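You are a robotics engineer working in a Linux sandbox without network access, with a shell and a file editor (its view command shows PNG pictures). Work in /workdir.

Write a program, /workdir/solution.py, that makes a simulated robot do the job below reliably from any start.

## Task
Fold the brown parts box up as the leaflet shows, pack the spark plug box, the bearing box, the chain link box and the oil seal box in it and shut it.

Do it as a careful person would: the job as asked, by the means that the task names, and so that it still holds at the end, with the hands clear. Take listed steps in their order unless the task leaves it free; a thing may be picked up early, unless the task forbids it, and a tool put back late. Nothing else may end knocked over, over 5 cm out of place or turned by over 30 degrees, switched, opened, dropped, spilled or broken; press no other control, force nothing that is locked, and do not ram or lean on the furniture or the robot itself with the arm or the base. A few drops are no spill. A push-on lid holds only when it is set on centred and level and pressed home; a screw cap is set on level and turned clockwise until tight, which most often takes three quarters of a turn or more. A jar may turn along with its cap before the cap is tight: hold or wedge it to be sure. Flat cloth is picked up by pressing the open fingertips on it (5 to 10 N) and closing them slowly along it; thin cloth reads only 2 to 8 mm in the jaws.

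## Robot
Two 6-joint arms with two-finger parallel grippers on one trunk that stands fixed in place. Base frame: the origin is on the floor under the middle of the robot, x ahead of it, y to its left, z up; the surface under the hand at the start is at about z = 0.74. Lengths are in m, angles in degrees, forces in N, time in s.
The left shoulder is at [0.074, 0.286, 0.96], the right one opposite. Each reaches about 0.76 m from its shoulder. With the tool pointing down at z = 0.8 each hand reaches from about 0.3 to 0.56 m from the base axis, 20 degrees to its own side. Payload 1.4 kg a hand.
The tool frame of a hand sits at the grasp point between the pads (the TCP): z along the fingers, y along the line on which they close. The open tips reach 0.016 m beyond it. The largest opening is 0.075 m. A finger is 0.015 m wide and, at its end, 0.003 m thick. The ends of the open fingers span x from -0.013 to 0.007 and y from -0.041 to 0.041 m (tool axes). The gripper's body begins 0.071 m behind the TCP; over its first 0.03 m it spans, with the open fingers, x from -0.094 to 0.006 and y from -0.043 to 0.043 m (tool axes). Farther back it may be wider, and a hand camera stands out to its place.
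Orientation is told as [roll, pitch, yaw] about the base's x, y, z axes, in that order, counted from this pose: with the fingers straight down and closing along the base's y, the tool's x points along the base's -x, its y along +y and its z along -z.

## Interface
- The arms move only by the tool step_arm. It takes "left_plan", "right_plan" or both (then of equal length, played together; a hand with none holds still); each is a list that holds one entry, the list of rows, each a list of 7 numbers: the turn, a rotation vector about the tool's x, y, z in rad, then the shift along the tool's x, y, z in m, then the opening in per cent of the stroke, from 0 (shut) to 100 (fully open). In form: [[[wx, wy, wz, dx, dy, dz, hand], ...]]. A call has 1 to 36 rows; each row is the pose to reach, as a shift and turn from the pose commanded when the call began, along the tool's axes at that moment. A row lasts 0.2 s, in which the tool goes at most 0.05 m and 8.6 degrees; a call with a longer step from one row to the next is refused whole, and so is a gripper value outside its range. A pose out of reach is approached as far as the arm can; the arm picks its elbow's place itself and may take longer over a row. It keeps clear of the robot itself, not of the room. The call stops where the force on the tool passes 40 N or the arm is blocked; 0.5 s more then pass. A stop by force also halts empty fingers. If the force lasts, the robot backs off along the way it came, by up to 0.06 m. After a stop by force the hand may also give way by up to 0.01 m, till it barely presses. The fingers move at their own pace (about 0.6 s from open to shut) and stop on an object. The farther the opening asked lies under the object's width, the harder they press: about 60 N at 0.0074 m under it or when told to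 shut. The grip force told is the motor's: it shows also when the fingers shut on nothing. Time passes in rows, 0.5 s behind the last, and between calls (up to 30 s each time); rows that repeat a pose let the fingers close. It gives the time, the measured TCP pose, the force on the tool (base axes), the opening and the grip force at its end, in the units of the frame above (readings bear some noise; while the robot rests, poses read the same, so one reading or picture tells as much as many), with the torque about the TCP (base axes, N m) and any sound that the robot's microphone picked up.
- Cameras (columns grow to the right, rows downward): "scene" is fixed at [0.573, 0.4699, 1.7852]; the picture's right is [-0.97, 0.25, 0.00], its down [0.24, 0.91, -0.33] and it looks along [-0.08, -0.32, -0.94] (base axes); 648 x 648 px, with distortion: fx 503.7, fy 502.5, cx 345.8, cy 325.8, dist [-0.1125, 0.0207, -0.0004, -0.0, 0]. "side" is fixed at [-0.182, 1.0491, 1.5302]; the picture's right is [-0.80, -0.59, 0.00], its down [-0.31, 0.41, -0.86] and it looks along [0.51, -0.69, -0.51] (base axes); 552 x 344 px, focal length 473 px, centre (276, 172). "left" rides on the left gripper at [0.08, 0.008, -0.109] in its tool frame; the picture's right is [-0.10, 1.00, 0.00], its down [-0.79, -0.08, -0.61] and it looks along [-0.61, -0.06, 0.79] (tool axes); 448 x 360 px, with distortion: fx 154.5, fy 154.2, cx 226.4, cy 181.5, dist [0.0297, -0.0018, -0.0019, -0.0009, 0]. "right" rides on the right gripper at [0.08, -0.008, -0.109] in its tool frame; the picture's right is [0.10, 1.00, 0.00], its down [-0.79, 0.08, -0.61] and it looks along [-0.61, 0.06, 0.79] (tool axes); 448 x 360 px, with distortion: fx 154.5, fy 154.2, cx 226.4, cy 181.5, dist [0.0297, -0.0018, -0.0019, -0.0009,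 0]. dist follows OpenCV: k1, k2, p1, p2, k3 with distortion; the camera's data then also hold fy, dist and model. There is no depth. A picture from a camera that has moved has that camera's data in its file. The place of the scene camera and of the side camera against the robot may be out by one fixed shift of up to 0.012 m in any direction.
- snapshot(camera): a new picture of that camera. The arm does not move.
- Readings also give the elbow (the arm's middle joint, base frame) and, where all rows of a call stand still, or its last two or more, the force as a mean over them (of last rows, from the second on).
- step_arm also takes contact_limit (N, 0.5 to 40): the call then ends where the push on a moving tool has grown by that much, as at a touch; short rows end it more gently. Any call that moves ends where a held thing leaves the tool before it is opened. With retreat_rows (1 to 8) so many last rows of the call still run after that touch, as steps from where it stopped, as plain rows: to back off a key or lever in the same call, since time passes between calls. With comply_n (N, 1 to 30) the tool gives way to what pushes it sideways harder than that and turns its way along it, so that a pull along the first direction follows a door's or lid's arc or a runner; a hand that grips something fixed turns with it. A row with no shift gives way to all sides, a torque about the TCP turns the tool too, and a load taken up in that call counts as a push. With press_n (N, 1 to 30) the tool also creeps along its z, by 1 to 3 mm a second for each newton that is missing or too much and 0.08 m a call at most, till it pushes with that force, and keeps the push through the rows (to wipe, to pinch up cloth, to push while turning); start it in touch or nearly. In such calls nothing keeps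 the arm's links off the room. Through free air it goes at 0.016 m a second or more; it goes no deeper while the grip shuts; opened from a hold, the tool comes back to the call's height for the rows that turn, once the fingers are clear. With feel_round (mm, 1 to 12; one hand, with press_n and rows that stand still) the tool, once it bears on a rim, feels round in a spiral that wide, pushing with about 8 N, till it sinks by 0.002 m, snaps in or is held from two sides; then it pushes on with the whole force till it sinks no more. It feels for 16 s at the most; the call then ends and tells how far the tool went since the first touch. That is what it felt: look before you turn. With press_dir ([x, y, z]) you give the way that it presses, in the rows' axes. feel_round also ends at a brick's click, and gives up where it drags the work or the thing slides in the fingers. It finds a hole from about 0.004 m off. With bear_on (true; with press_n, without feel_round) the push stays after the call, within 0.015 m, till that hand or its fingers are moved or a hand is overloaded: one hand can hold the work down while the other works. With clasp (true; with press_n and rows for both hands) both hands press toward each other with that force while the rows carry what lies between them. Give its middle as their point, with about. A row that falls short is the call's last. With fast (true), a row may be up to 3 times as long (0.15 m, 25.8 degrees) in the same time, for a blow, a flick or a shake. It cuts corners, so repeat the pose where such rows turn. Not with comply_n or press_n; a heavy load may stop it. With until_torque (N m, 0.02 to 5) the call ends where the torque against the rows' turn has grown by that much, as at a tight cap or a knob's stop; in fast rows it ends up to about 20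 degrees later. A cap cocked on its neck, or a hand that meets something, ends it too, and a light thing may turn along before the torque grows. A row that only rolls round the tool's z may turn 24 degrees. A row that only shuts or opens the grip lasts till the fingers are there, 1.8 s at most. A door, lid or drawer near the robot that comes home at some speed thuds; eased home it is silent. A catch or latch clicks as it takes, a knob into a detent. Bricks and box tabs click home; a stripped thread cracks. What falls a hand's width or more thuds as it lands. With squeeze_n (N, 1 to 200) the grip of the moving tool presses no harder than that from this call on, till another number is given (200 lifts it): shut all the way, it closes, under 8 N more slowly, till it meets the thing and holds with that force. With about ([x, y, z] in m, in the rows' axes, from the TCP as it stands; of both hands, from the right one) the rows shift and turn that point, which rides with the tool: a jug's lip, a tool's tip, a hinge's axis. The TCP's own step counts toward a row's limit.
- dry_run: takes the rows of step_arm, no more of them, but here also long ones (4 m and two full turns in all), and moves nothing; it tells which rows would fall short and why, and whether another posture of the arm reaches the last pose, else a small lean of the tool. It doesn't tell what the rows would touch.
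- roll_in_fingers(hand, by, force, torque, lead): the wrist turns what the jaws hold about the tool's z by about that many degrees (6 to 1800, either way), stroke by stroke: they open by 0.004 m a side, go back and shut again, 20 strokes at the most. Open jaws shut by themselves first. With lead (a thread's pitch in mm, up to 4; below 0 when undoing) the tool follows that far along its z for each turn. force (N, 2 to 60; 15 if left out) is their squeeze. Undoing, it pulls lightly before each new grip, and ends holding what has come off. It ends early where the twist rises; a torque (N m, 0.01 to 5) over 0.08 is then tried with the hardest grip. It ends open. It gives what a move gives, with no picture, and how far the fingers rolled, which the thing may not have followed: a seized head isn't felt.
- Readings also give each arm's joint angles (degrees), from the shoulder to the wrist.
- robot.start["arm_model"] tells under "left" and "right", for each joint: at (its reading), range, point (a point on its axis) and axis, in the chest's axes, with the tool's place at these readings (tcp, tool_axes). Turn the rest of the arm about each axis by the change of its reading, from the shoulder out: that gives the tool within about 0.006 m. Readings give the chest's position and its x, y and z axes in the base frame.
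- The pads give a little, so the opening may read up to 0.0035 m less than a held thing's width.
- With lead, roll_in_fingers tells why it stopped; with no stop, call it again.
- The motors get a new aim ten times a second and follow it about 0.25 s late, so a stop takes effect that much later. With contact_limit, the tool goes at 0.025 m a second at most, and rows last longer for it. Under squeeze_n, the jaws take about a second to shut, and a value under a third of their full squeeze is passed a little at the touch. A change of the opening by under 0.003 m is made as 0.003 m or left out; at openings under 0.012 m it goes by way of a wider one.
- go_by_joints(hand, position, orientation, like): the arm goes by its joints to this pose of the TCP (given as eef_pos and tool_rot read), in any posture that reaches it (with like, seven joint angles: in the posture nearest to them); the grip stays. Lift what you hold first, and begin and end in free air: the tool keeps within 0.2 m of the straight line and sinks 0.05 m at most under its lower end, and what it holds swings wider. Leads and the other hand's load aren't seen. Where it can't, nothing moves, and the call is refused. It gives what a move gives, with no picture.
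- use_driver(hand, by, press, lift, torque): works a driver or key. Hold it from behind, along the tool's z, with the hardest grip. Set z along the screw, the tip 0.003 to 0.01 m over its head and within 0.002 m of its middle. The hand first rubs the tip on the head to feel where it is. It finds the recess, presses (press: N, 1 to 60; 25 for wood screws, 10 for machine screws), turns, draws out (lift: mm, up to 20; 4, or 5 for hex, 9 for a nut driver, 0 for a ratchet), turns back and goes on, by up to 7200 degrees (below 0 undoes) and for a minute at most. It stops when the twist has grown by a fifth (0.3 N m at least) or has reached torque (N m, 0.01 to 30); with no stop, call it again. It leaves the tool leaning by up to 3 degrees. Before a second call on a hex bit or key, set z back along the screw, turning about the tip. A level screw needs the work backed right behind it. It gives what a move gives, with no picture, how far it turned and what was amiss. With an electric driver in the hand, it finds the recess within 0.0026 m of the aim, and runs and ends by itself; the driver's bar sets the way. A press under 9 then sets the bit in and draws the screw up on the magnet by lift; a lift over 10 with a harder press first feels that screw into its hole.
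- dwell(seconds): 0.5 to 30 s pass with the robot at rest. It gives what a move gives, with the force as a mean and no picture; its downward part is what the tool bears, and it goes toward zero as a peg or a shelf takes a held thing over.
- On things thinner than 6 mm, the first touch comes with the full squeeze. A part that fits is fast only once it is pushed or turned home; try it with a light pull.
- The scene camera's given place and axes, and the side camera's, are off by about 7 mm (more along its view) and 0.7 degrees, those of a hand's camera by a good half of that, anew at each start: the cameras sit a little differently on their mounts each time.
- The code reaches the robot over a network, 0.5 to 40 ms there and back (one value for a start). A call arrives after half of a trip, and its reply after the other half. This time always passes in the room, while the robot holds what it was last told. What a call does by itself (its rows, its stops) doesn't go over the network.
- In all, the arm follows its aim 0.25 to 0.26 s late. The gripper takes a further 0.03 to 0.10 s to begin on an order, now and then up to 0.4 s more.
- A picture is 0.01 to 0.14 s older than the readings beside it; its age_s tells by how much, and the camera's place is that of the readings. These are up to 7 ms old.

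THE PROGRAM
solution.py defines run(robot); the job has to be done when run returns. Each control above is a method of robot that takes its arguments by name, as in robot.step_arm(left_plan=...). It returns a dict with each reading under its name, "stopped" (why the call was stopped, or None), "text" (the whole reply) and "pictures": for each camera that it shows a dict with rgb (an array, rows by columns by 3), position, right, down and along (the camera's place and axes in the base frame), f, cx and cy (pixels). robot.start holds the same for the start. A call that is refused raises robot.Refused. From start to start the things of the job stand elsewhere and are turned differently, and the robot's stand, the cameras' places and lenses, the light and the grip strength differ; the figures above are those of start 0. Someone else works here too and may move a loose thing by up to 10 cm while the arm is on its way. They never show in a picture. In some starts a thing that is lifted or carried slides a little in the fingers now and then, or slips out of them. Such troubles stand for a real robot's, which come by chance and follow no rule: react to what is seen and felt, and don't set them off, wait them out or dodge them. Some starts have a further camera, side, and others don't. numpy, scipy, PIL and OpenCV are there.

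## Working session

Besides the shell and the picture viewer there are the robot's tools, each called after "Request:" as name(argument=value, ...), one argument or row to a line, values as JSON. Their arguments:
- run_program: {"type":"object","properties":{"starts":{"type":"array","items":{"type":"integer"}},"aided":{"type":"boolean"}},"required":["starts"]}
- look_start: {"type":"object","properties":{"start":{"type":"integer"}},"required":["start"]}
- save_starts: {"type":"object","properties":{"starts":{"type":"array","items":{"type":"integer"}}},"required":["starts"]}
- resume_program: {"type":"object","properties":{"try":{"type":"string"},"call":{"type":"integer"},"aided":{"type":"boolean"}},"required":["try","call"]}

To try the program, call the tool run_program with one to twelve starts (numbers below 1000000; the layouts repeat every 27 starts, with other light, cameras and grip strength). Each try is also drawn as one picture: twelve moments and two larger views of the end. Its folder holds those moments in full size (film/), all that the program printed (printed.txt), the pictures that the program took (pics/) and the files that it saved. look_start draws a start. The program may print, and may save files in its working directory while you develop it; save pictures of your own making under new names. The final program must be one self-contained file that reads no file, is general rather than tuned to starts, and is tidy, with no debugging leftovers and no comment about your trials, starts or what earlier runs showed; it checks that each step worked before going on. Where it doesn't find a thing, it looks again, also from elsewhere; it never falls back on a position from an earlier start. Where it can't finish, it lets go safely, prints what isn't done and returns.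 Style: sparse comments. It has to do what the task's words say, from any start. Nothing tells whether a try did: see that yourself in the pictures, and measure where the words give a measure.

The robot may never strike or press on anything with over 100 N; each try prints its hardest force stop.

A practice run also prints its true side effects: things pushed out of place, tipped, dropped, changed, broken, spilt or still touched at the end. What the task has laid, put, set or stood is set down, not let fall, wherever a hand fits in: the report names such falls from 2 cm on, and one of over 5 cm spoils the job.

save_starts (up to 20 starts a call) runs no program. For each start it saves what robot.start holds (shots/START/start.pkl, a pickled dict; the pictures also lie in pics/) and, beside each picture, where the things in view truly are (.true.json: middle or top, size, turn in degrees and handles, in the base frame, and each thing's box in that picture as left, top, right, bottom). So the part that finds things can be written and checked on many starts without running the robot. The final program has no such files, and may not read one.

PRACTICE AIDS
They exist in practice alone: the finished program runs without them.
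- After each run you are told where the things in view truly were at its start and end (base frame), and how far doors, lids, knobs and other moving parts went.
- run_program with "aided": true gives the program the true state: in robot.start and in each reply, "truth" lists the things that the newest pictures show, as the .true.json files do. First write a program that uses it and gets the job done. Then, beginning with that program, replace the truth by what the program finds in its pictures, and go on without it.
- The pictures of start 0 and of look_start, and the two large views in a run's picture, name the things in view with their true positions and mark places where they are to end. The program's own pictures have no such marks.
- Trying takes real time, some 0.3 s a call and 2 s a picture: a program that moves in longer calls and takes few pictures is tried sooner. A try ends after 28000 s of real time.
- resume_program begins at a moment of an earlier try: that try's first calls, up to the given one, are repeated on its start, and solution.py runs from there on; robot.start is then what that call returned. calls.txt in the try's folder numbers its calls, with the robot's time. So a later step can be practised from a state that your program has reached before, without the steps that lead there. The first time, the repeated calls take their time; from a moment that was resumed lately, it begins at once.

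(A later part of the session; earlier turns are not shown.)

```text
truly, at the end (base frame, m): brown parts box middle [0.384, 0.01, 0.741], turned -88.0 degrees; spark plug box middle [0.352, 0.036, 0.754], turned 2.0 degrees; brown parts box inside top [0.386, 0.01, 0.743], turned -88.0 degrees; bearing box middle [0.404, 0.055, 0.752], turned 91.0 degrees; chain link box middle [0.426, 0.001, 0.752], turned 2.0 degrees; oil seal box middle [0.368, -0.044, 0.751], turned 2.0 degrees; brown parts box left side middle [0.381, 0.106, 0.767], turned to 90.1 degrees (shut 90.0, open 0.0); brown parts box left front ear middle [0.313, 0.075, 0.767], turned to 89.6 degrees (shut 90.0, open 0.0); brown parts box left lid wing middle [0.386, 0.1, 0.77], turned to 94.5 degrees (shut 90.0, open 0.0); brown parts box right side middle [0.387, -0.086, 0.767], turned to 91.5 degrees (shut 90.0, open 0.0); brown parts box right front ear middle [0.318, -0.059, 0.766], turned to 89.6 degrees (shut 90.0, open 0.0); brown parts box right lid wing middle [0.392, -0.08, 0.77], turned to 94.6 degrees (shut 90.0, open 0.0); order board middle [0.539, -0.289, 0.744], turned -18.0 degrees; brown parts box wall top middle [0.315, 0.008, 0.793], turned to 89.8 degrees (shut 90.0, open 0.0); brown parts box left back ear middle [0.45, 0.08, 0.767], turned to 89.5 degrees (shut 90.0, open 0.0); brown parts box front wall middle [0.312, 0.008, 0.767], turned to 89.4 degrees (shut 90.0, open 0.0)
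truly, parts that move: brown parts box left side turns from 90 (shut) to 0 (open) degrees: 0 at the start, 0 to 161.2 on the way, 90.1 at the end; brown parts box left front ear turns from 90 (shut) to 0 (open) degrees: -0 at the start, -78.9 to 157.7 on the way, 89.6 at the end; brown parts box left back ear turns from 90 (shut) to 0 (open) degrees: 0 at the start, -78.9 to 157.6 on the way, 89.5 at the end; brown parts box inner wall turns from 90 (shut) to 0 (open) degrees: -0 at the start, -0 to 109.8 on the way, 89.4 at the end; brown parts box front wall turns from 90 (shut) to 0 (open) degrees: -0 at the start, -0 to 90.6 on the way, 89.4 at the end; brown parts box left lid wing turns from 90 (shut) to 0 (open) degrees: 0 at the start, 0 to 172 on the way, 94.5 at the end; brown parts box wall top turns from 90 (shut) to 0 (open) degrees: -0 at the start, -0 to 98.2 on the way, 89.8 at the end; brown parts box back wall turns from 90 (shut) to 0 (open) degrees: -0 at the start, -1.1 to 90.5 on the way, 87.7 at the end

start 154: the program ran to its end; ended at 731 s after 448 calls; force stops 0; side effects: none; picture: runs/104_start154/film.png
truly, at the start (base frame, m): brown parts box middle [0.424, 0.046, 0.741], turned -104.0 degrees; spark plug box middle [0.445, -0.265, 0.76], turned -101.0 degrees; brown parts box inside top [0.426, 0.045, 0.743], turned -104.0 degrees; bearing box middle [0.43, -0.349, 0.758], turned -101.0 degrees; chain link box middle [0.559, -0.286, 0.758], turned -101.0 degrees; oil seal box middle [0.544, -0.37, 0.757], turned -101.0 degrees; brown parts box inner wall middle [0.274, 0.083, 0.741], turned to -0.0 degrees (shut 90.0, open 0.0); brown parts box wall top middle [0.302, 0.076, 0.741], turned to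 -0.0 degrees (shut 90.0, open 0.0); brown parts box right front ear middle [0.3, -0.049, 0.741], turned to -0.0 degrees (shut 90.0, open 0.0); brown parts box front wall middle [0.33, 0.069, 0.741], turned to -0.0 degrees (shut 90.0, open 0.0); brown parts box right side middle [0.395, -0.073, 0.741], turned to 0.0 degrees (shut 90.0, open 0.0); brown parts box left front ear middle [0.359, 0.188, 0.741], turned to -0.0 degrees (shut 90.0, open 0.0); brown parts box left side middle [0.454, 0.164, 0.741], turned to 0.0 degrees (shut 90.0, open 0.0); brown parts box right back ear middle [0.489, -0.096, 0.741], turned to 0.0 degrees (shut 90.0, open 0.0); brown parts box back wall middle [0.519, 0.022, 0.741], turned to -0.0 degrees (shut 90.0, open 0.0); order board middle [0.494, -0.32, 0.744], turned -101.0 degrees
truly, at the end (base frame, m): brown parts box middle [0.345, 0.026, 0.741], turned -85.0 degrees; spark plug box middle [0.312, 0.06, 0.754], turned 6.0 degrees; brown parts box inside top [0.347, 0.026, 0.743], turned -85.0 degrees; bearing box middle [0.357, 0.081, 0.752], turned -86.0 degrees; chain link box middle [0.382, 0.019, 0.752], turned 5.0 degrees; oil seal box middle [0.333, -0.025, 0.751], turned 5.0 degrees; brown parts box left side middle [0.337, 0.122, 0.767], turned to 89.9 degrees (shut 90.0, open 0.0); brown parts box left lid wing middle [0.342, 0.117, 0.77], turned to 94.2 degrees (shut 90.0, open 0.0); brown parts box left front ear middle [0.271, 0.087, 0.767], turned to 89.6 degrees (shut 90.0, open 0.0); order board middle [0.494, -0.32, 0.744], turned -101.0 degrees; brown parts box left back ear middle [0.407, 0.1, 0.767], turned to 89.5 degrees (shut 90.0, open 0.0); brown parts box wall top middle [0.277, 0.02, 0.792], turned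 to 94.7 degrees (shut 90.0, open 0.0); brown parts box right side middle [0.354, -0.069, 0.767], turned to 91.5 degrees (shut 90.0, open 0.0); brown parts box right front ear middle [0.283, -0.046, 0.766], turned to 89.6 degrees (shut 90.0, open 0.0); brown parts box right lid wing middle [0.358, -0.064, 0.77], turned to 94.8 degrees (shut 90.0, open 0.0); brown parts box front wall middle [0.274, 0.019, 0.767], turned to 89.5 degrees (shut 90.0, open 0.0)
truly, parts that move: brown parts box inner wall turns from 90 (shut) to 0 (open) degrees: -0 at the start, -0 to 109 on the way, 84.5 at the end; brown parts box wall top turns from 90 (shut) to 0 (open) degrees: -0 at the start, -0 to 98.1 on the way, 94.7 at the end; brown parts box right front ear turns from 90 (shut) to 0 (open) degrees: -0 at the start, -78.9 to 149.4 on the way, 89.6 at the end; brown parts box front wall turns from 90 (shut) to 0 (open) degrees: -0 at the start, -0 to 90.6 on the way, 89.5 at the end; brown parts box right side turns from 90 (shut) to 0 (open) degrees: 0 at the start, 0 to 161.4 on the way, 91.5 at the end; brown parts box left front ear turns from 90 (shut) to 0 (open) degrees: -0 at the start, -78 to 158.9 on the way, 89.6 at the end; brown parts box left side turns from 90 (shut) to 0 (open) degrees: 0 at the start, 0 to 160.9 on the way, 89.9 at the end; brown parts box right back ear turns from 90 (shut) to 0 (open) degrees: 0 at the start, -78.9 to 155.6 on the way, 89.5 at the end

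start 155: the program ran to its end; ended at 730 s after 563 calls; force stops 0; side effects: pk board was pushed out of place; picture: runs/104_start155/film.png
truly, at the start (base frame, m): brown parts box middle [0.475, 0.203, 0.741], turned -5.0 degrees; spark plug box middle [0.504, -0.107, 0.76], turned 160.0 degrees; brown parts box inside top [0.475, 0.205, 0.743], turned -5.0 degrees; bearing box middle [0.424, -0.078, 0.758], turned 160.0 degrees; chain link box middle [0.465, -0.216, 0.758], turned 160.0 degrees; oil seal box middle [0.385, -0.187, 0.757], turned 160.0 degrees; brown parts box left front ear middle [0.345, 0.116, 0.741], turned to -0.0 degrees (shut 90.0, open 0.0); brown parts box left side middle [0.353, 0.213, 0.741], turned to 0.0 degrees (shut 90.0, open 0.0); brown parts box front wall middle [0.467, 0.106, 0.741], turned to -0.0 degrees (shut 90.0, open 0.0); brown parts box wall top middle [0.464, 0.077, 0.741], turned to -0.0 degrees (shut 90.0, open 0.0); brown parts box inner wall middle [0.462, 0.049, 0.741], turned to -0.0 degrees (shut 90.0, open 0.0); order board middle [0.442, -0.146, 0.744], turned 160.0 degrees; brown parts box left back ear middle [0.361, 0.31, 0.741], turned to 0.0 degrees (shut 90.0, open 0.0); brown parts box back wall middle [0.483, 0.3, 0.741], turned to -0.0 degrees (shut 90.0, open 0.0); brown parts box right front ear middle [0.588, 0.096, 0.741], turned to -0.0 degrees (shut 90.0, open 0.0); brown parts box right side middle [0.597, 0.193, 0.741], turned to 0.0 degrees (shut 90.0, open 0.0)
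truly, at the end (base frame, m): brown parts box middle [0.442, 0.081, 0.742], turned -109.0 degrees; spark plug box middle [0.482, -0.156, 0.76], turned 167.0 degrees; brown parts box inside top [0.444, 0.08, 0.743], turned -109.0 degrees; bearing box middle [0.42, -0.146, 0.758], turned 163.0 degrees; chain link box middle [0.455, -0.268, 0.758], turned 167.0 degrees; oil seal box middle [0.372, -0.248, 0.757], turned 166.0 degrees; brown parts box left front ear middle [0.389, 0.228, 0.742], turned to 0.7 degrees (shut 90.0, open 0.0); brown parts box inner wall middle [0.296, 0.131, 0.742], turned to -0.0 degrees (shut 90.0, open 0.0); brown parts box wall top middle [0.323, 0.122, 0.742], turned to 0.0 degrees (shut 90.0, open 0.0); brown parts box front wall middle [0.35, 0.112, 0.742], turned to 0.0 degrees (shut 90.0, open 0.0); brown parts box left side middle [0.482, 0.196, 0.741], turned to -0.0 degrees (shut 90.0, open 0.0); order board middle [0.425, -0.203, 0.744], turned 167.0 degrees; brown parts box right front ear middle [0.31, -0.003, 0.742], turned to 0.5 degrees (shut 90.0, open 0.0); brown parts box left back ear middle [0.573, 0.165, 0.742], turned to 0.3 degrees (shut 90.0, open 0.0)
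truly, parts that move: brown parts box left front ear turns from 90 (shut) to 0 (open) degrees: -0 at the start, -0 to 1 on the way, 0.7 at the end; brown parts box left side turns from 90 (shut) to 0 (open) degrees: 0 at the start, -0.1 to 0.1 on the way, -0 at the end; brown parts box front wall turns from 90 (shut) to 0 (open) degrees: -0 at the start, -0.1 to 0.3 on the way, 0 at the end; brown parts box wall top turns from 90 (shut) to 0 (open) degrees: -0 at the start, -0 to 0.2 on the way, 0 at the end; brown parts box inner wall turns from 90 (shut) to 0 (open) degrees: -0 at the start, -0 to -0 on the way, -0 at the end; brown parts box left back ear turns from 90 (shut) to 0 (open) degrees: 0 at the start, -0.1 to 0.3 on the way, 0.3 at the end; brown parts box back wall turns from 90 (shut) to 0 (open) degrees: -0 at the start, -0.5 to -0 on the way, 0 at the end; brown parts box right front ear turns from 90 (shut) to 0 (open) degrees: -0 at the start, -0.4 to 1.2 on the way, 0.5 at the end
fold the left side: the arm stopped: out of reach
fold the left side: the box won't go to its place
fold the left side: the arm stopped: out of reach
Not done: fold the left side; fold the right side; fold the left front ear; fold the right front ear; lock the front wall; press the front wall home; fold the left back ear; fold the right back ear; raise the back wall; pack the bearing box; pack the spark plug box; pack the chain link box; pack the oil seal box; fold the left wing; fold the right wing; fold the flap; shut the lid

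start 156: the program ran to its end; ended at 910 s after 546 calls; force stops 0; side effects: none; picture: runs/104_start156/film.png
truly, at the start (base frame, m): brown parts box middle [0.449, 0.241, 0.741], turned 2.0 degrees; spark plug box middle [0.333, -0.181, 0.76], turned -17.0 degrees; brown parts box inside top [0.449, 0.243, 0.743], turned 2.0 degrees; bearing box middle [0.414, -0.206, 0.758], turned -17.0 degrees; chain link box middle [0.367, -0.07, 0.758], turned -17.0 degrees; oil seal box middle [0.449, -0.095, 0.757], turned -17.0 degrees; brown parts box left front ear middle [0.33, 0.14, 0.741], turned to -0.0 degrees (shut 90.0, open 0.0); order board middle [0.393, -0.139, 0.744], turned -17.0 degrees; brown parts box left side middle [0.327, 0.237, 0.741], turned to 0.0 degrees (shut 90.0, open 0.0); brown parts box wall top middle [0.453, 0.115, 0.741], turned to -0.0 degrees (shut 90.0, open 0.0); brown parts box front wall middle [0.452, 0.144, 0.741], turned to -0.0 degrees (shut 90.0, open 0.0); brown parts box inner wall middle [0.454, 0.087, 0.741], turned to -0.0 degrees (shut 90.0, open 0.0); brown parts box left back ear middle [0.323, 0.334, 0.741], turned to 0.0 degrees (shut 90.0, open 0.0); brown parts box back wall middle [0.445, 0.339, 0.741], turned to -0.0 degrees (shut 90.0, open 0.0); brown parts box right front ear middle [0.574, 0.148, 0.741], turned to -0.0 degrees (shut 90.0, open 0.0); brown parts box right side middle [0.571, 0.245, 0.741], turned to 0.0 degrees (shut 90.0, open 0.0)
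truly, at the end (base frame, m): brown parts box middle [0.367, 0.124, 0.741], turned -86.0 degrees; spark plug box middle [0.341, 0.146, 0.754], turned 3.0 degrees; brown parts box inside top [0.368, 0.124, 0.743], turned -86.0 degrees; bearing box middle [0.39, 0.173, 0.752], turned 95.0 degrees; chain link box middle [0.411, 0.112, 0.752], turned 3.0 degrees; oil seal box middle [0.353, 0.067, 0.751], turned 3.0 degrees; brown parts box left front ear middle [0.294, 0.186, 0.767], turned to 89.6 degrees (shut 90.0, open 0.0); brown parts box left side middle [0.36, 0.22, 0.767], turned to 89.8 degrees (shut 90.0, open 0.0); brown parts box left lid wing middle [0.365, 0.214, 0.77], turned to 94.4 degrees (shut 90.0, open 0.0); brown parts box wall top middle [0.298, 0.119, 0.792], turned to 91.7 degrees (shut 90.0, open 0.0); brown parts box front wall middle [0.295, 0.119, 0.767], turned to 89.4 degrees (shut 90.0, open 0.0); brown parts box inner wall middle [0.302, 0.119, 0.767], turned to 87.5 degrees (shut 90.0, open 0.0); brown parts box lid flap middle [0.307, 0.12, 0.765], turned to 84.6 degrees (shut 90.0, open 0.0); brown parts box left back ear middle [0.43, 0.196, 0.767], turned to 89.5 degrees (shut 90.0, open 0.0); brown parts box lid middle [0.374, 0.124, 0.789], turned to 95.1 degrees (shut 90.0, open 0.0); order board middle [0.393, -0.139, 0.744], turned -17.0 degrees
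truly, parts that move: brown parts box left front ear turns from 90 (shut) to 0 (open) degrees: -0 at the start, -78.9 to 156.6 on the way, 89.6 at the end; brown parts box left side turns from 90 (shut) to 0 (open) degrees: 0 at the start, 0 to 161.3 on the way, 89.8 at the end; brown parts box wall top turns from 90 (shut) to 0 (open) degrees: -0 at the start, -0 to 98.2 on the way, 91.7 at the end; brown parts box front wall turns from 90 (shut) to 0 (open) degrees: -0 at the start, -0 to 90.6 on the way, 89.4 at the end; brown parts box inner wall turns from 90 (shut) to 0 (open) degrees: -0 at the start, -0 to 109 on the way, 87.5 at the end; brown parts box left back ear turns from 90 (shut) to 0 (open) degrees: 0 at the start, -78.9 to 159.2 on the way, 89.5 at the end; brown parts box back wall turns from 90 (shut) to 0 (open) degrees: -0 at the start, -1.1 to 90.5 on the way, 87.7 at the end; brown parts box right front ear turns from 90 (shut) to 0 (open) degrees: -0 at the start, -75 to 162.6 on the way, 89.6 at the end

start 157: the program ran to its end; ended at 829 s after 486 calls; force stops 0; side effects: none; picture: runs/104_start157/film.png
truly, at the start (base frame, m): brown parts box middle [0.407, 0.189, 0.741], turned -120.0 degrees; spark plug box middle [0.459, -0.219, 0.76], turned 32.0 degrees; brown parts box inside top [0.408, 0.188, 0.743], turned -120.0 degrees; bearing box middle [0.531, -0.174, 0.758], turned 32.0 degrees; chain link box middle [0.398, -0.12, 0.758], turned 32.0 degrees; oil seal box middle [0.47, -0.076, 0.757], turned 32.0 degrees; brown parts box right side middle [0.346, 0.082, 0.741], turned to 0.0 degrees (shut 90.0, open 0.0); brown parts box right front ear middle [0.262, 0.131, 0.741], turned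 to -0.0 degrees (shut 90.0, open 0.0); order board middle [0.467, -0.146, 0.744], turned 32.0 degrees; brown parts box front wall middle [0.322, 0.237, 0.741], turned to -0.0 degrees (shut 90.0, open 0.0); brown parts box right back ear middle [0.43, 0.035, 0.741], turned to 0.0 degrees (shut 90.0, open 0.0); brown parts box wall top middle [0.297, 0.251, 0.741], turned to -0.0 degrees (shut 90.0, open 0.0); brown parts box inner wall middle [0.273, 0.265, 0.741], turned to -0.0 degrees (shut 90.0, open 0.0); brown parts box back wall middle [0.491, 0.14, 0.741], turned to -0.0 degrees (shut 90.0, open 0.0); brown parts box right lid wing middle [0.518, -0.004, 0.741], turned to 0.0 degrees (shut 90.0, open 0.0); brown parts box left side middle [0.468, 0.295, 0.741], turned to 0.0 degrees (shut 90.0, open 0.0)
truly, at the end (base frame, m): brown parts box middle [0.359, 0.105, 0.741], turned -93.0 degrees; brown parts box inside top [0.36, 0.105, 0.743], turned -93.0 degrees; bearing box middle [0.388, 0.146, 0.752], turned 86.0 degrees; oil seal box middle [0.337, 0.054, 0.751], turned 176.0 degrees; brown parts box left front ear middle [0.294, 0.176, 0.767], turned to 89.6 degrees (shut 90.0, open 0.0); brown parts box left side middle [0.364, 0.201, 0.767], turned to 90.0 degrees (shut 90.0, open 0.0); brown parts box left lid wing middle [0.368, 0.195, 0.771], turned to 94.5 degrees (shut 90.0, open 0.0); brown parts box wall top middle [0.29, 0.109, 0.793], turned to 89.8 degrees (shut 90.0, open 0.0); brown parts box front wall middle [0.287, 0.109, 0.767], turned to 89.4 degrees (shut 90.0, open 0.0); brown parts box inner wall middle [0.294, 0.109, 0.767], turned to 89.4 degrees (shut 90.0, open 0.0); brown parts box lid flap middle [0.298, 0.108, 0.767],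 turned to 85.7 degrees (shut 90.0, open 0.0); brown parts box lid middle [0.366, 0.105, 0.79], turned to 94.1 degrees (shut 90.0, open 0.0); brown parts box left back ear middle [0.431, 0.169, 0.767], turned to 89.5 degrees (shut 90.0, open 0.0); brown parts box back wall middle [0.431, 0.101, 0.767], turned to 87.7 degrees (shut 90.0, open 0.0); brown parts box right front ear middle [0.286, 0.042, 0.766], turned to 89.6 degrees (shut 90.0, open 0.0); order board middle [0.467, -0.146, 0.744], turned 32.0 degrees
truly, parts that move: brown parts box right side turns from 90 (shut) to 0 (open) degrees: 0 at the start, 0 to 160.6 on the way, 91.5 at the end; brown parts box right front ear turns from 90 (shut) to 0 (open) degrees: -0 at the start, -76.8 to 158.9 on the way, 89.6 at the end; brown parts box front wall turns from 90 (shut) to 0 (open) degrees: -0 at the start, -0 to 90.6 on the way, 89.4 at the end; brown parts box right back ear turns from 90 (shut) to 0 (open) degrees: 0 at the start, -76.7 to 160.9 on the way, 89.5 at the end; brown parts box wall top turns from 90 (shut) to 0 (open) degrees: -0 at the start, -0 to 97.9 on the way, 89.8 at the end; brown parts box inner wall turns from 90 (shut) to 0 (open) degrees: -0 at the start, -0 to 108.7 on the way, 89.4 at the end; brown parts box back wall turns from 90 (shut) to 0 (open) degrees: -0 at the start, -16.7 to 90.5 on the way, 87.7 at the end; brown parts box right lid wing turns from 90 (shut) to 0 (open) degrees: 0 at the start, -0.2 to 172 on the way, 94.4 at the end

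start 171: the program ran to its end; ended at 881 s after 528 calls; force stops 0; side effects: none; picture: runs/104_start171/film.png
truly, at the start (base frame, m): brown parts box middle [0.494, 0.107, 0.741], turned 2.0 degrees; spark plug box middle [0.557, -0.187, 0.76], turned -159.0 degrees; brown parts box inside top [0.494, 0.109, 0.743], turned 2.0 degrees; bearing box middle [0.478, -0.217, 0.758], turned -159.0 degrees; chain link box middle [0.599, -0.295, 0.758], turned -159.0 degrees; oil seal box middle [0.519, -0.326, 0.757], turned -159.0 degrees; brown parts box left front ear middle [0.376, 0.004, 0.741], turned to -0.0 degrees (shut 90.0, open 0.0); brown parts box left side middle [0.372, 0.102, 0.741], turned to 0.0 degrees (shut 90.0, open 0.0); brown parts box left back ear middle [0.368, 0.198, 0.741], turned to 0.0 degrees (shut 90.0, open 0.0); brown parts box front wall middle [0.498, 0.01, 0.741], turned to -0.0 degrees (shut 90.0, open 0.0); brown parts box wall top middle [0.499, -0.019, 0.741], turned to -0.0 degrees (shut 90.0, open 0.0); brown parts box inner wall middle [0.5, -0.048, 0.741], turned to -0.0 degrees (shut 90.0, open 0.0); brown parts box back wall middle [0.49, 0.204, 0.741], turned to -0.0 degrees (shut 90.0, open 0.0); brown parts box left lid wing middle [0.374, 0.294, 0.741], turned to 0.0 degrees (shut 90.0, open 0.0); brown parts box lid middle [0.486, 0.296, 0.741], turned to 0.0 degrees (shut 90.0, open 0.0); brown parts box right front ear middle [0.62, 0.015, 0.741], turned to -0.0 degrees (shut 90.0, open 0.0)
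truly, at the end (base frame, m): brown parts box middle [0.376, -0.017, 0.741], turned -83.0 degrees; spark plug box middle [0.34, 0.01, 0.754], turned 8.0 degrees; brown parts box inside top [0.378, -0.017, 0.743], turned -83.0 degrees; bearing box middle [0.393, 0.029, 0.752], turned 6.0 degrees; chain link box middle [0.418, -0.027, 0.752], turned 7.0 degrees; oil seal box middle [0.364, -0.073, 0.751], turned 6.0 degrees; brown parts box right front ear middle [0.317, -0.092, 0.766], turned to 89.6 degrees (shut 90.0, open 0.0); brown parts box right side middle [0.389, -0.112, 0.767], turned to 91.5 degrees (shut 90.0, open 0.0); brown parts box right lid wing middle [0.393, -0.106, 0.77], turned to 94.3 degrees (shut 90.0, open 0.0); brown parts box left side middle [0.364, 0.078, 0.767], turned to 91.2 degrees (shut 90.0, open 0.0); brown parts box left lid wing middle [0.37, 0.073, 0.77], turned to 94.4 degrees (shut 90.0, open 0.0); brown parts box left front ear middle [0.3, 0.04, 0.766], turned to 89.6 degrees (shut 90.0, open 0.0); brown parts box wall top middle [0.308, -0.026, 0.793], turned to 88.6 degrees (shut 90.0, open 0.0); order board middle [0.536, -0.257, 0.744], turned -159.0 degrees; brown parts box front wall middle [0.305, -0.026, 0.767], turned to 89.4 degrees (shut 90.0, open 0.0); brown parts box inner wall middle [0.312, -0.025, 0.768], turned to 90.6 degrees (shut 90.0, open 0.0)
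truly, parts that move: brown parts box left front ear turns from 90 (shut) to 0 (open) degrees: -0 at the start, -78.9 to 157.2 on the way, 89.6 at the end; brown parts box left side turns from 90 (shut) to 0 (open) degrees: 0 at the start, 0 to 161.3 on the way, 91.2 at the end; brown parts box left back ear turns from 90 (shut) to 0 (open) degrees: 0 at the start, -78.9 to 157.2 on the way, 89.5 at the end; brown parts box front wall turns from 90 (shut) to 0 (open) degrees: -0 at the start, -0.1 to 90.6 on the way, 89.4 at the end; brown parts box wall top turns from 90 (shut) to 0 (open) degrees: -0 at the start, -0 to 98.1 on the way, 88.6 at the end; brown parts box inner wall turns from 90 (shut) to 0 (open) degrees: -0 at the start, -0 to 109.5 on the way, 90.6 at the end; brown parts box back wall turns from 90 (shut) to 0 (open) degrees: -0 at the start, -1.3 to 90.5 on the way, 87.7 at the end; brown parts box left lid wing turns from 90 (shut) to 0 (open) degrees: 0 at the start, 0 to 172 on the way, 94.4 at the end

start 172: the program ran to its end; ended at 809 s after 467 calls; force stops 0; side effects: none; picture: runs/104_start172/film.png
truly, at the start (base frame, m): brown parts box middle [0.438, 0.142, 0.741], turned -123.0 degrees; spark plug box middle [0.523, -0.195, 0.76], turned 129.0 degrees; brown parts box inside top [0.439, 0.141, 0.743], turned -123.0 degrees; bearing box middle [0.469, -0.128, 0.758], turned 129.0 degrees; chain link box middle [0.432, -0.267, 0.758], turned 129.0 degrees; oil seal box middle [0.379, -0.201, 0.757], turned 129.0 degrees; order board middle [0.449, -0.196, 0.744], turned 129.0 degrees; brown parts box right front ear middle [0.289, 0.094, 0.741], turned to -0.0 degrees (shut 90.0, open 0.0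); brown parts box right side middle [0.371, 0.04, 0.741], turned to 0.0 degrees (shut 90.0, open 0.0); brown parts box right back ear middle [0.452, -0.013, 0.741], turned to 0.0 degrees (shut 90.0, open 0.0); brown parts box wall top middle [0.332, 0.211, 0.741], turned to -0.0 degrees (shut 90.0, open 0.0); brown parts box front wall middle [0.357, 0.195, 0.741], turned to -0.0 degrees (shut 90.0, open 0.0); brown parts box inner wall middle [0.309, 0.227, 0.741], turned to -0.0 degrees (shut 90.0, open 0.0); brown parts box right lid wing middle [0.538, -0.057, 0.741], turned to 0.0 degrees (shut 90.0, open 0.0); brown parts box back wall middle [0.519, 0.089, 0.741], turned to -0.0 degrees (shut 90.0, open 0.0); brown parts box left front ear middle [0.423, 0.298, 0.741], turned to -0.0 degrees (shut 90.0, open 0.0)
truly, at the end (base frame, m): brown parts box middle [0.351, 0.037, 0.741], turned -74.0 degrees; spark plug box middle [0.314, 0.064, 0.754], turned -163.0 degrees; brown parts box inside top [0.352, 0.037, 0.743], turned -74.0 degrees; bearing box middle [0.359, 0.092, 0.752], turned -164.0 degrees; chain link box middle [0.394, 0.039, 0.752], turned -164.0 degrees; oil seal box middle [0.349, -0.012, 0.751], turned -164.0 degrees; brown parts box left side middle [0.324, 0.13, 0.767], turned to 90.2 degrees (shut 90.0, open 0.0); brown parts box left lid wing middle [0.331, 0.125, 0.77], turned to 94.7 degrees (shut 90.0, open 0.0); brown parts box left front ear middle [0.267, 0.083, 0.767], turned to 89.6 degrees (shut 90.0, open 0.0); brown parts box left back ear middle [0.398, 0.121, 0.767], turned to 89.5 degrees (shut 90.0, open 0.0); order board middle [0.45, -0.196, 0.744], turned 129.0 degrees; brown parts box wall top middle [0.285, 0.018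, 0.793], turned to 90.0 degrees (shut 90.0, open 0.0); brown parts box lid middle [0.357, 0.039, 0.789], turned to 95.1 degrees (shut 90.0, open 0.0); brown parts box right front ear middle [0.303, -0.046, 0.766], turned to 89.6 degrees (shut 90.0, open 0.0); brown parts box inner wall middle [0.288, 0.019, 0.767], turned to 89.2 degrees (shut 90.0, open 0.0); brown parts box lid flap middle [0.293, 0.021, 0.765], turned to 84.6 degrees (shut 90.0, open 0.0)
truly, parts that move: brown parts box right front ear turns from 90 (shut) to 0 (open) degrees: -0 at the start, -77.6 to 157 on the way, 89.6 at the end; brown parts box right side turns from 90 (shut) to 0 (open) degrees: 0 at the start, 0 to 160.8 on the way, 91.5 at the end; brown parts box right back ear turns from 90 (shut) to 0 (open) degrees: 0 at the start, -77.5 to 157.6 on the way, 89.5 at the end; brown parts box wall top turns from 90 (shut) to 0 (open) degrees: -0 at the start, -0 to 98 on the way, 90 at the end; brown parts box front wall turns from 90 (shut) to 0 (open) degrees: -0 at the start, -0 to 90.5 on the way, 89.4 at the end; brown parts box inner wall turns from 90 (shut) to 0 (open) degrees: -0 at the start, -0 to 108.8 on the way, 89.2 at the end; brown parts box right lid wing turns from 90 (shut) to 0 (open) degrees: 0 at the start, 0 to 172 on the way, 96.3 at the end; brown parts box back wall turns from 90 (shut) to 0 (open) degrees: -0 at the start, -1.1 to 90.5 on the way, 87.7 at the end
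```

View /workdir/runs/104_start155/film.png

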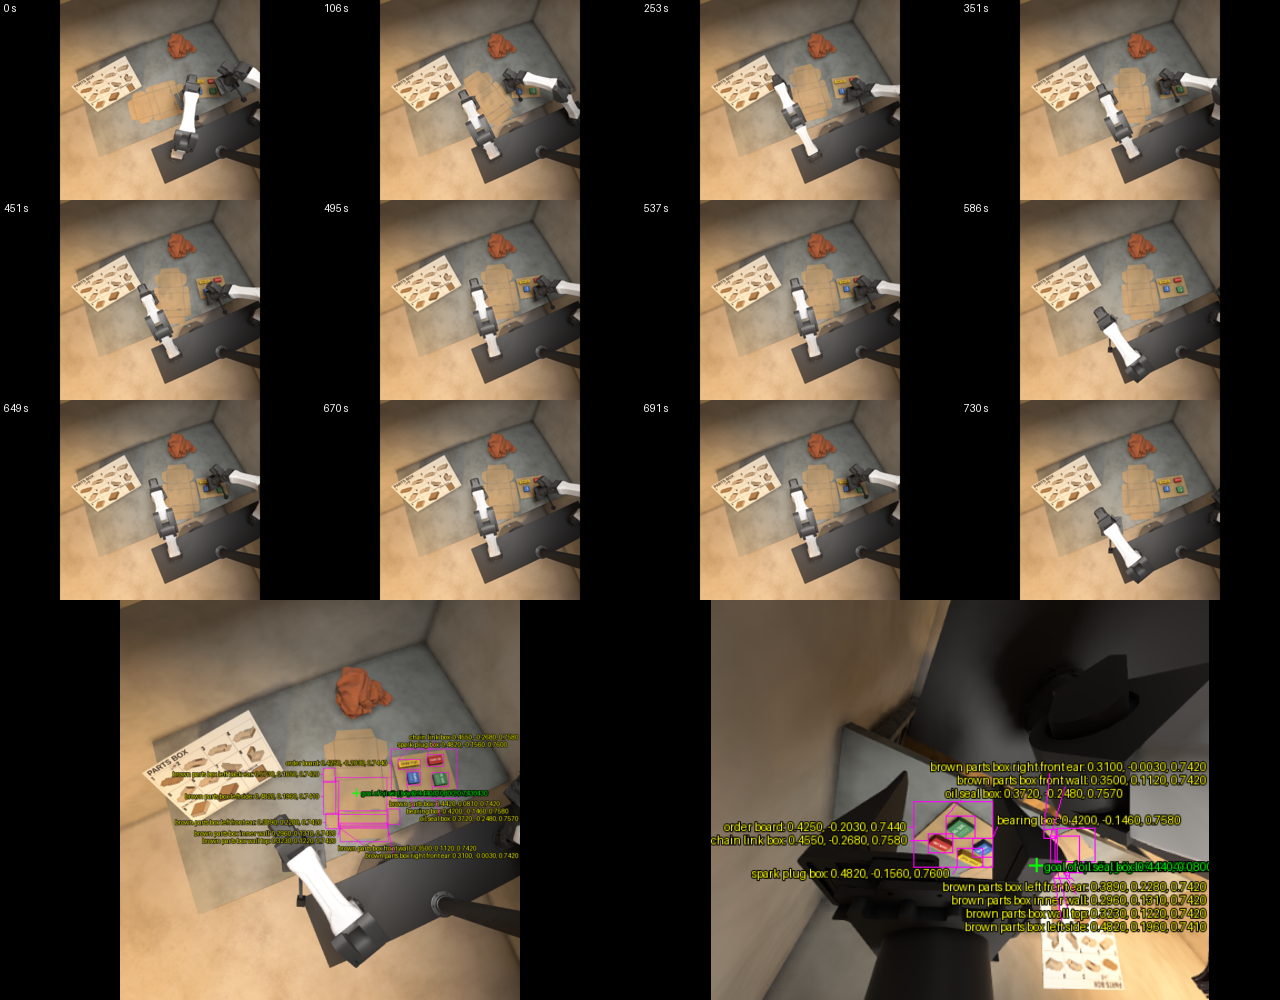

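```bash
cd /workdir && ls runs/104_start155 && ls runs/104_start155/pics | grep png | wc -l && ls runs/104_start155/pics | grep scene.png | tr '\n' ' ' && cat dev/sp.py && cat dev/harness.py
```

```text
calls.txt
film
film.png
pics
printed.txt
solution.py
242
000_scene.png 004_scene.png 005_scene.png 024_scene.png 028_scene.png 041_scene.png 047_scene.png 061_scene.png 067_scene.png 079_scene.png 085_scene.png 094_scene.png 100_scene.png 140_scene.png 144_scene.png 152_scene.png 157_scene.png 161_scene.png 168_scene.png 176_scene.png 184_scene.png 188_scene.png 196_scene.png 201_scene.png 205_scene.png 211_scene.png 218_scene.png 225_scene.png 229_scene.png 238_scene.png 243_scene.png 251_scene.png 256_scene.png 264_scene.png 269_scene.png 277_scene.png 282_scene.png 290_scene.png 295_scene.png 303_scene.png 308_scene.png 316_scene.png 321_scene.png 329_scene.png 334_scene.png 346_scene.png 356_scene.png 365_scene.png 370_scene.png 378_scene.png 383_scene.png 391_scene.png 396_scene.png 404_scene.png 409_scene.png 417_scene.png 422_scene.png 430_scene.png 435_scene.png 443_scene.png 448_scene.png 456_scene.png 461_scene.png 469_scene.png 481_scene.png 490_scene.png 498_scene.png 503_scene.png 511_scene.png 516_scene.png 524_scene.png 529_scene.png 537_scene.png 542_scene.png 550_scene.png 555_scene.png 563_scene.png 568_scene.png 580_scene.png import sys,glob,cv2,numpy as np,re
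# sp.py RUNDIR cam from to [cols] [x0 y0 x1 y1] [scale]
d,cam,a,b=sys.argv[1:5]; cols=int(sys.argv[5]) if len(sys.argv)>5 else 5
crop=list(map(int,sys.argv[6:10])) if len(sys.argv)>9 else None; sc=float(sys.argv[10]) if len(sys.argv)>10 else 1
ims=[]
for f in sorted(glob.glob(f'/workdir/runs/{d}/pics/*.png')):
    n,c=re.search(r'(\d+)_(\w+)\.png',f).groups()
    if int(a)<=int(n)<=int(b) and c in cam.split(','):
        i=cv2.imread(f)
        if crop and c=='scene': i=cv2.resize(i[crop[1]:crop[3],crop[0]:crop[2]],None,fx=sc,fy=sc,interpolation=cv2.INTER_CUBIC)
        i=(255*(i/max(np.percentile(i,99),60)).clip(0,1)**.75).astype('u1')
        cv2.putText(i,f'{n}{c[0]}',(5,18),0,.6,(0,255,255),2); ims.append(i)
h=max(i.shape[0] for i in ims); w=max(i.shape[1] for i in ims)
ims=[np.pad(i,((0,h-i.shape[0]),(0,w-i.shape[1]),(0,0))) for i in ims]; print(len(ims)); ims+=[ims[0]*0]*(-len(ims)%cols)
cv2.imwrite('/tmp/m.png',np.vstack([np.hstack(ims[i:i+cols]) for i in range(0,len(ims),cols)]))
import sys,pickle,builtins,os,glob,time,traceback
np.set_printoptions(precision=1,suppress=True,linewidth=200)
NAMES={'inner wall':'inner','wall top':'top','front wall':'front','back wall':'back','lid':'lid','lid flap':'flap'}
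for _s,_n in ((LEFT,'left'),(RIGHT,'right')):
    NAMES.update({_n+' side':('side',_s),_n+' front ear':('front ear',_s),_n+' back ear':('back ear',_s),_n+' lid wing':('wing',_s)})
def short(k): return k if isinstance(k,str) else 'LR'[k[1]>0]+''.join(w[0] for w in k[0].split())
def log(*a):
    with open('log.txt','a') as f: builtins.print(*a,file=f)
def print(*a): log('!!',*a); builtins.print(*a)
class Stop(Exception): pass
class Dev(Job):
    def __init__(s,robot):
        s.n=0; s.clock=0; s.true={}; s.fresh=set(); s.TB=None; s.pics=[]; s.titems={}; s.step=''; s.peak=0
        s.eat(robot.start.get('truth')); super().__init__(robot)
    def eat(s,truth):
        for t in truth or []:
            if 'now' in t: k=NAMES[t['name'][16:]]; s.true[k]=t['now']; s.fresh.add(k)
            if t['name']=='brown parts box': s.TB=flat_pose(*1000*vec(*t['centre'][:2]),t['yaw'],1000*t['centre'][2]-1.5)
            if t['name'] in ITEMS: s.titems[t['name']]=flat_pose(*1000*vec(*t['centre'][:2]),t['yaw'],1000*t['foot_top_z'][0])
    def call(s,c,**k):
        s.n+=1; r=super().call(c,**k); s.clock=r.get('clock',s.clock)
        if c=='snapshot': s.eat(r.get('truth'))
        if c=='step_arm':
            with open('joints.pkl','ab') as f: pickle.dump((s.n,s.step,sys._getframe(2).f_code.co_name,{j:(a.q,a.goal,a.aim,a.drag,a.push,a.force,a.reading,a.torque,r["text"]) for j,a in s.arms.items() if a.name+'_plan' in k}),f)
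            x=[l for l in r['text'].split('\n') if not l.startswith(('left_','right_','clock','chest','left joints','right joints','stops so far'))]
            if x: log('   #',s.n,x,[a.force.round() for a in s.arms.values()])
            F=max(norm(a.force) for a in s.arms.values())
            if 'trace' in ARGS: log('     ',s.n,*[f'{a.name[0]} goal{apply(inv(s.B)@a.jacobian(a.goal)[0],TIP)} tip{s.here(k)} F{(a.force@s.B[:3,:3]).round()} w{a.width:.1f} dq{a.q-a.goal} aim{a.aim-a.goal}' for k,a in s.arms.items() if a.name+'_plan' in s.last])
        return r
    def picture(s,side=None,data=None):
        p=super().picture(side,data)
        s.pics.append(dict(n=s.n,side=side,data={**p.data,'rgb':cv2.imencode('.png',p.data['rgb'])[1]},T=p.T,slack=p.slack,pivot=p.pivot,mask=cv2.imencode('.png',(p.robot/8).clip(0,255).astype('u1'))[1],
                           step=s.step,true=dict(s.true),TB=s.TB,titems=dict(s.titems),B=getattr(s,'B',None),angles=dict(s.angles)))
        p.rec=s.pics[-1]; return p
    def state(s):
        o=f'box({s.B[0,3]:.0f},{s.B[1,3]:.0f},{yaw_of(s.B):.0f})'
        if s.TB is not None: D=inv(s.TB)@s.B; o+=f' err({D[0,3]:.0f},{D[1,3]:.0f},{yaw_of(D):.1f})'
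        for k,a in s.angles.items():
            t=s.true.get(k) if k in s.fresh else None
            if k=='inner' and t is not None: t=(t+s.true.get('top',t))/2
            if (k not in s.fixed and (abs(a)>2.5 or abs(t or 0)>2.5)) or (k in s.fixed and t is not None and abs(t-a)>3): o+=f' {short(k)}={a:.0f}'+(f'/{t:.0f}' if t is not None else '')
        s.fresh=set(); return o
    def locate(s,pictures,*expect,**o):
        who=[f.function for f in __import__('inspect').stack()[1:4] if f.function not in('look','locate')][0]
        try: return super().locate(pictures,*expect,**o)
        finally:
            for p in pictures: p.rec.update(fitB=s.B,fitA=dict(s.angles),fitT=p.T,expect=expect[0])
            log(f' {s.n} {who}',s.state(),'m',*merits(pictures,s.B,s.angles).round().astype(int),*[p.change[3:].round().astype(int) for p in pictures[1:]])
    def note(s,tag,cams=('left','right')):
        if 'notes' not in ARGS or s.TB is None: return
        for c in (*cams,*(('scene',) if 'shut' in s.step else ())): s.picture(dict(left=LEFT,right=RIGHT,scene=None)[c])
        log(f' {s.n} <{tag}>',*[f'{short(k)}={s.true[k]:.0f}' for k in s.fresh if abs(s.true[k])>2 and (abs(s.true[k]-90)>3 or k in('back','lid','flap'))],'B',*(apply(inv(s.B),s.TB[:3,3])[:2].round()),round(yaw_of(inv(s.B)@s.TB),1),*[f'{a.name[0]}{s.here(k).round()}F{(a.force@s.B[:3,:3]).round()}' for k,a in s.arms.items() if a.tip()[2]<900]); s.fresh=set()
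    def calibrate(s,v):
        try: super().calibrate(v)
        finally: log('  calib',*[f'{a.offset} {a.shift.round()}' for a in s.arms.values()],s.state(),'items',len(s.items))
    def sight(s,side):
        p=super().sight(side)
        if not p: log('   no sight',s.n,side)
        return p
    def better_place(s,*a):
        t=time.process_time(); r=super().better_place(*a)
        if r is not None: log('   place',r,f'{time.process_time()-t:.1f}s')
        return r
    def route(s,side,way):
        r=super().route(side,way)
        if s.least>6: log('   route short',s.n,side,round(s.least))
        return r
    def plan(s,side,ways):
        a=s.arms[side]; q=a.goal; E=[]
        for w in ways: q,m,e=a.solve(w.point,w.R,w.tip,q); E.append(round(e))
        if max(E)>8: log('   lean off',s.n,a.name,max(E))
        return super().plan(side,ways)
    def go(s,side,*ways,**o):
        fn=[a[6:] for a in ARGS if a.startswith('split=')]
        if fn and sys._getframe(1).f_code.co_name in fn and len(ways)>3:
            for w in ways: super().go(side,w,**o); s.note('leg',('right' if side>0 else 'left',))
        else: super().go(side,*ways,**o)
    def play(s,plans,**o):
        s.last=[s.arms[k].name+'_plan' for k in plans]
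        n=max(map(len,plans.values())); Q=lambda k,i: plans[k][min(i,len(plans[k])-1)][0] if k in plans else s.arms[k].q
        I=range(0,n,2); g=[gap(s.arms[-1].bulk(Q(-1,i)),s.arms[1].bulk(Q(1,i))) for i in I]
        if min(g)<20: log(f'   gap {min(g):.0f} call {s.n+1}')
        for k in plans:
            S=np.vstack([np.delete(s.arms[k].bulk(r[0]),2*len(FINGER)+len(HAND),0)[2*len(FINGER):] for r in plans[k][::3]]); c=(s.clearance(S[:,:3])-S[:,3]).min()
            if c<3: log(f'   near things {c:.0f} call {s.n+1}')
        super().play(plans,**o)
    def note_packed(s):
        for n,i in s.items.items():
            if i and n in s.titems and s.TB is not None:
                D=inv(s.B)@i[0]; E=inv(s.TB)@s.titems[n]
                if norm(D[:2,3])<130: log('   item',n,D[:3,3].round(),round(wrap(yaw_of(D),180)),'true',E[:3,3].round(),round(wrap(yaw_of(E),180)))
            if not i: log('   item unseen',n)
        super().note_packed()
    def recover(s,h):
        if 'once' in ARGS: s.note('failed',('left','right','scene')); raise Stop
        super().recover(h)
    def spoil(s,what,arg=None):
        for a in ARGS:
            if a.startswith('spoil='+what) and a[6+len(what):] in str(arg) and a not in s.__dict__.setdefault('spoilt',[]): s.spoilt.append(a); raise Failed('spoilt on purpose')
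    def begin(s,name):
        s.step=name; log(f'{s.n} t={s.clock:.0f} cpu={time.process_time()-T0:.0f} {name.upper()}')
        pickle.dump({k:(v if k!='arms' else {j:a.__dict__ for j,a in v.items()}) for k,v in s.__dict__.items() if k not in('robot','pics','source')},open(f'ck_{s.n}.pkl','wb'))
        s.cnt=getattr(s,'cnt',0)+1
        if any(a.startswith('stop=') and a[5:] in name or a==f'steps={s.cnt-1}' for a in ARGS): raise Stop
T0=time.process_time()
def run(robot):
    global T0; T0=time.process_time()
    ck=[a[3:] for a in ARGS if a.startswith('ck=')]
    if ck:
        job=Dev.__new__(Dev); d=pickle.load(open(f'/workdir/runs/{ck[0]}.pkl','rb')); d['angles'].pop('top',0); job.__dict__.update(d); job.robot=robot; job.cnt=0; job.__dict__.setdefault('casts',{}); job.__dict__.setdefault('laid',set()); job.tries=Counter(); job.creased=job.creased or 'creased' in ARGS; job.pics=[]; job.arms={}
        for j,a in d['arms'].items(): job.arms[j]=Arm.__new__(Arm); job.arms[j].__dict__.update(a)
    else: job=Dev(robot)
    try:
        undone=job.work(); job.clear_hands(); log('END',job.n,f't={job.clock:.0f}','undone',undone[:1])
    except Stop: pass
    except Exception: log(traceback.format_exc()); raise
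    finally: pickle.dump(job.pics,open('pics.pkl','wb'))
```

```bash
cd /workdir && python dev/sp.py 104_start155 scene 4 256 5 150 150 600 480 0.8
```

```text
32
```

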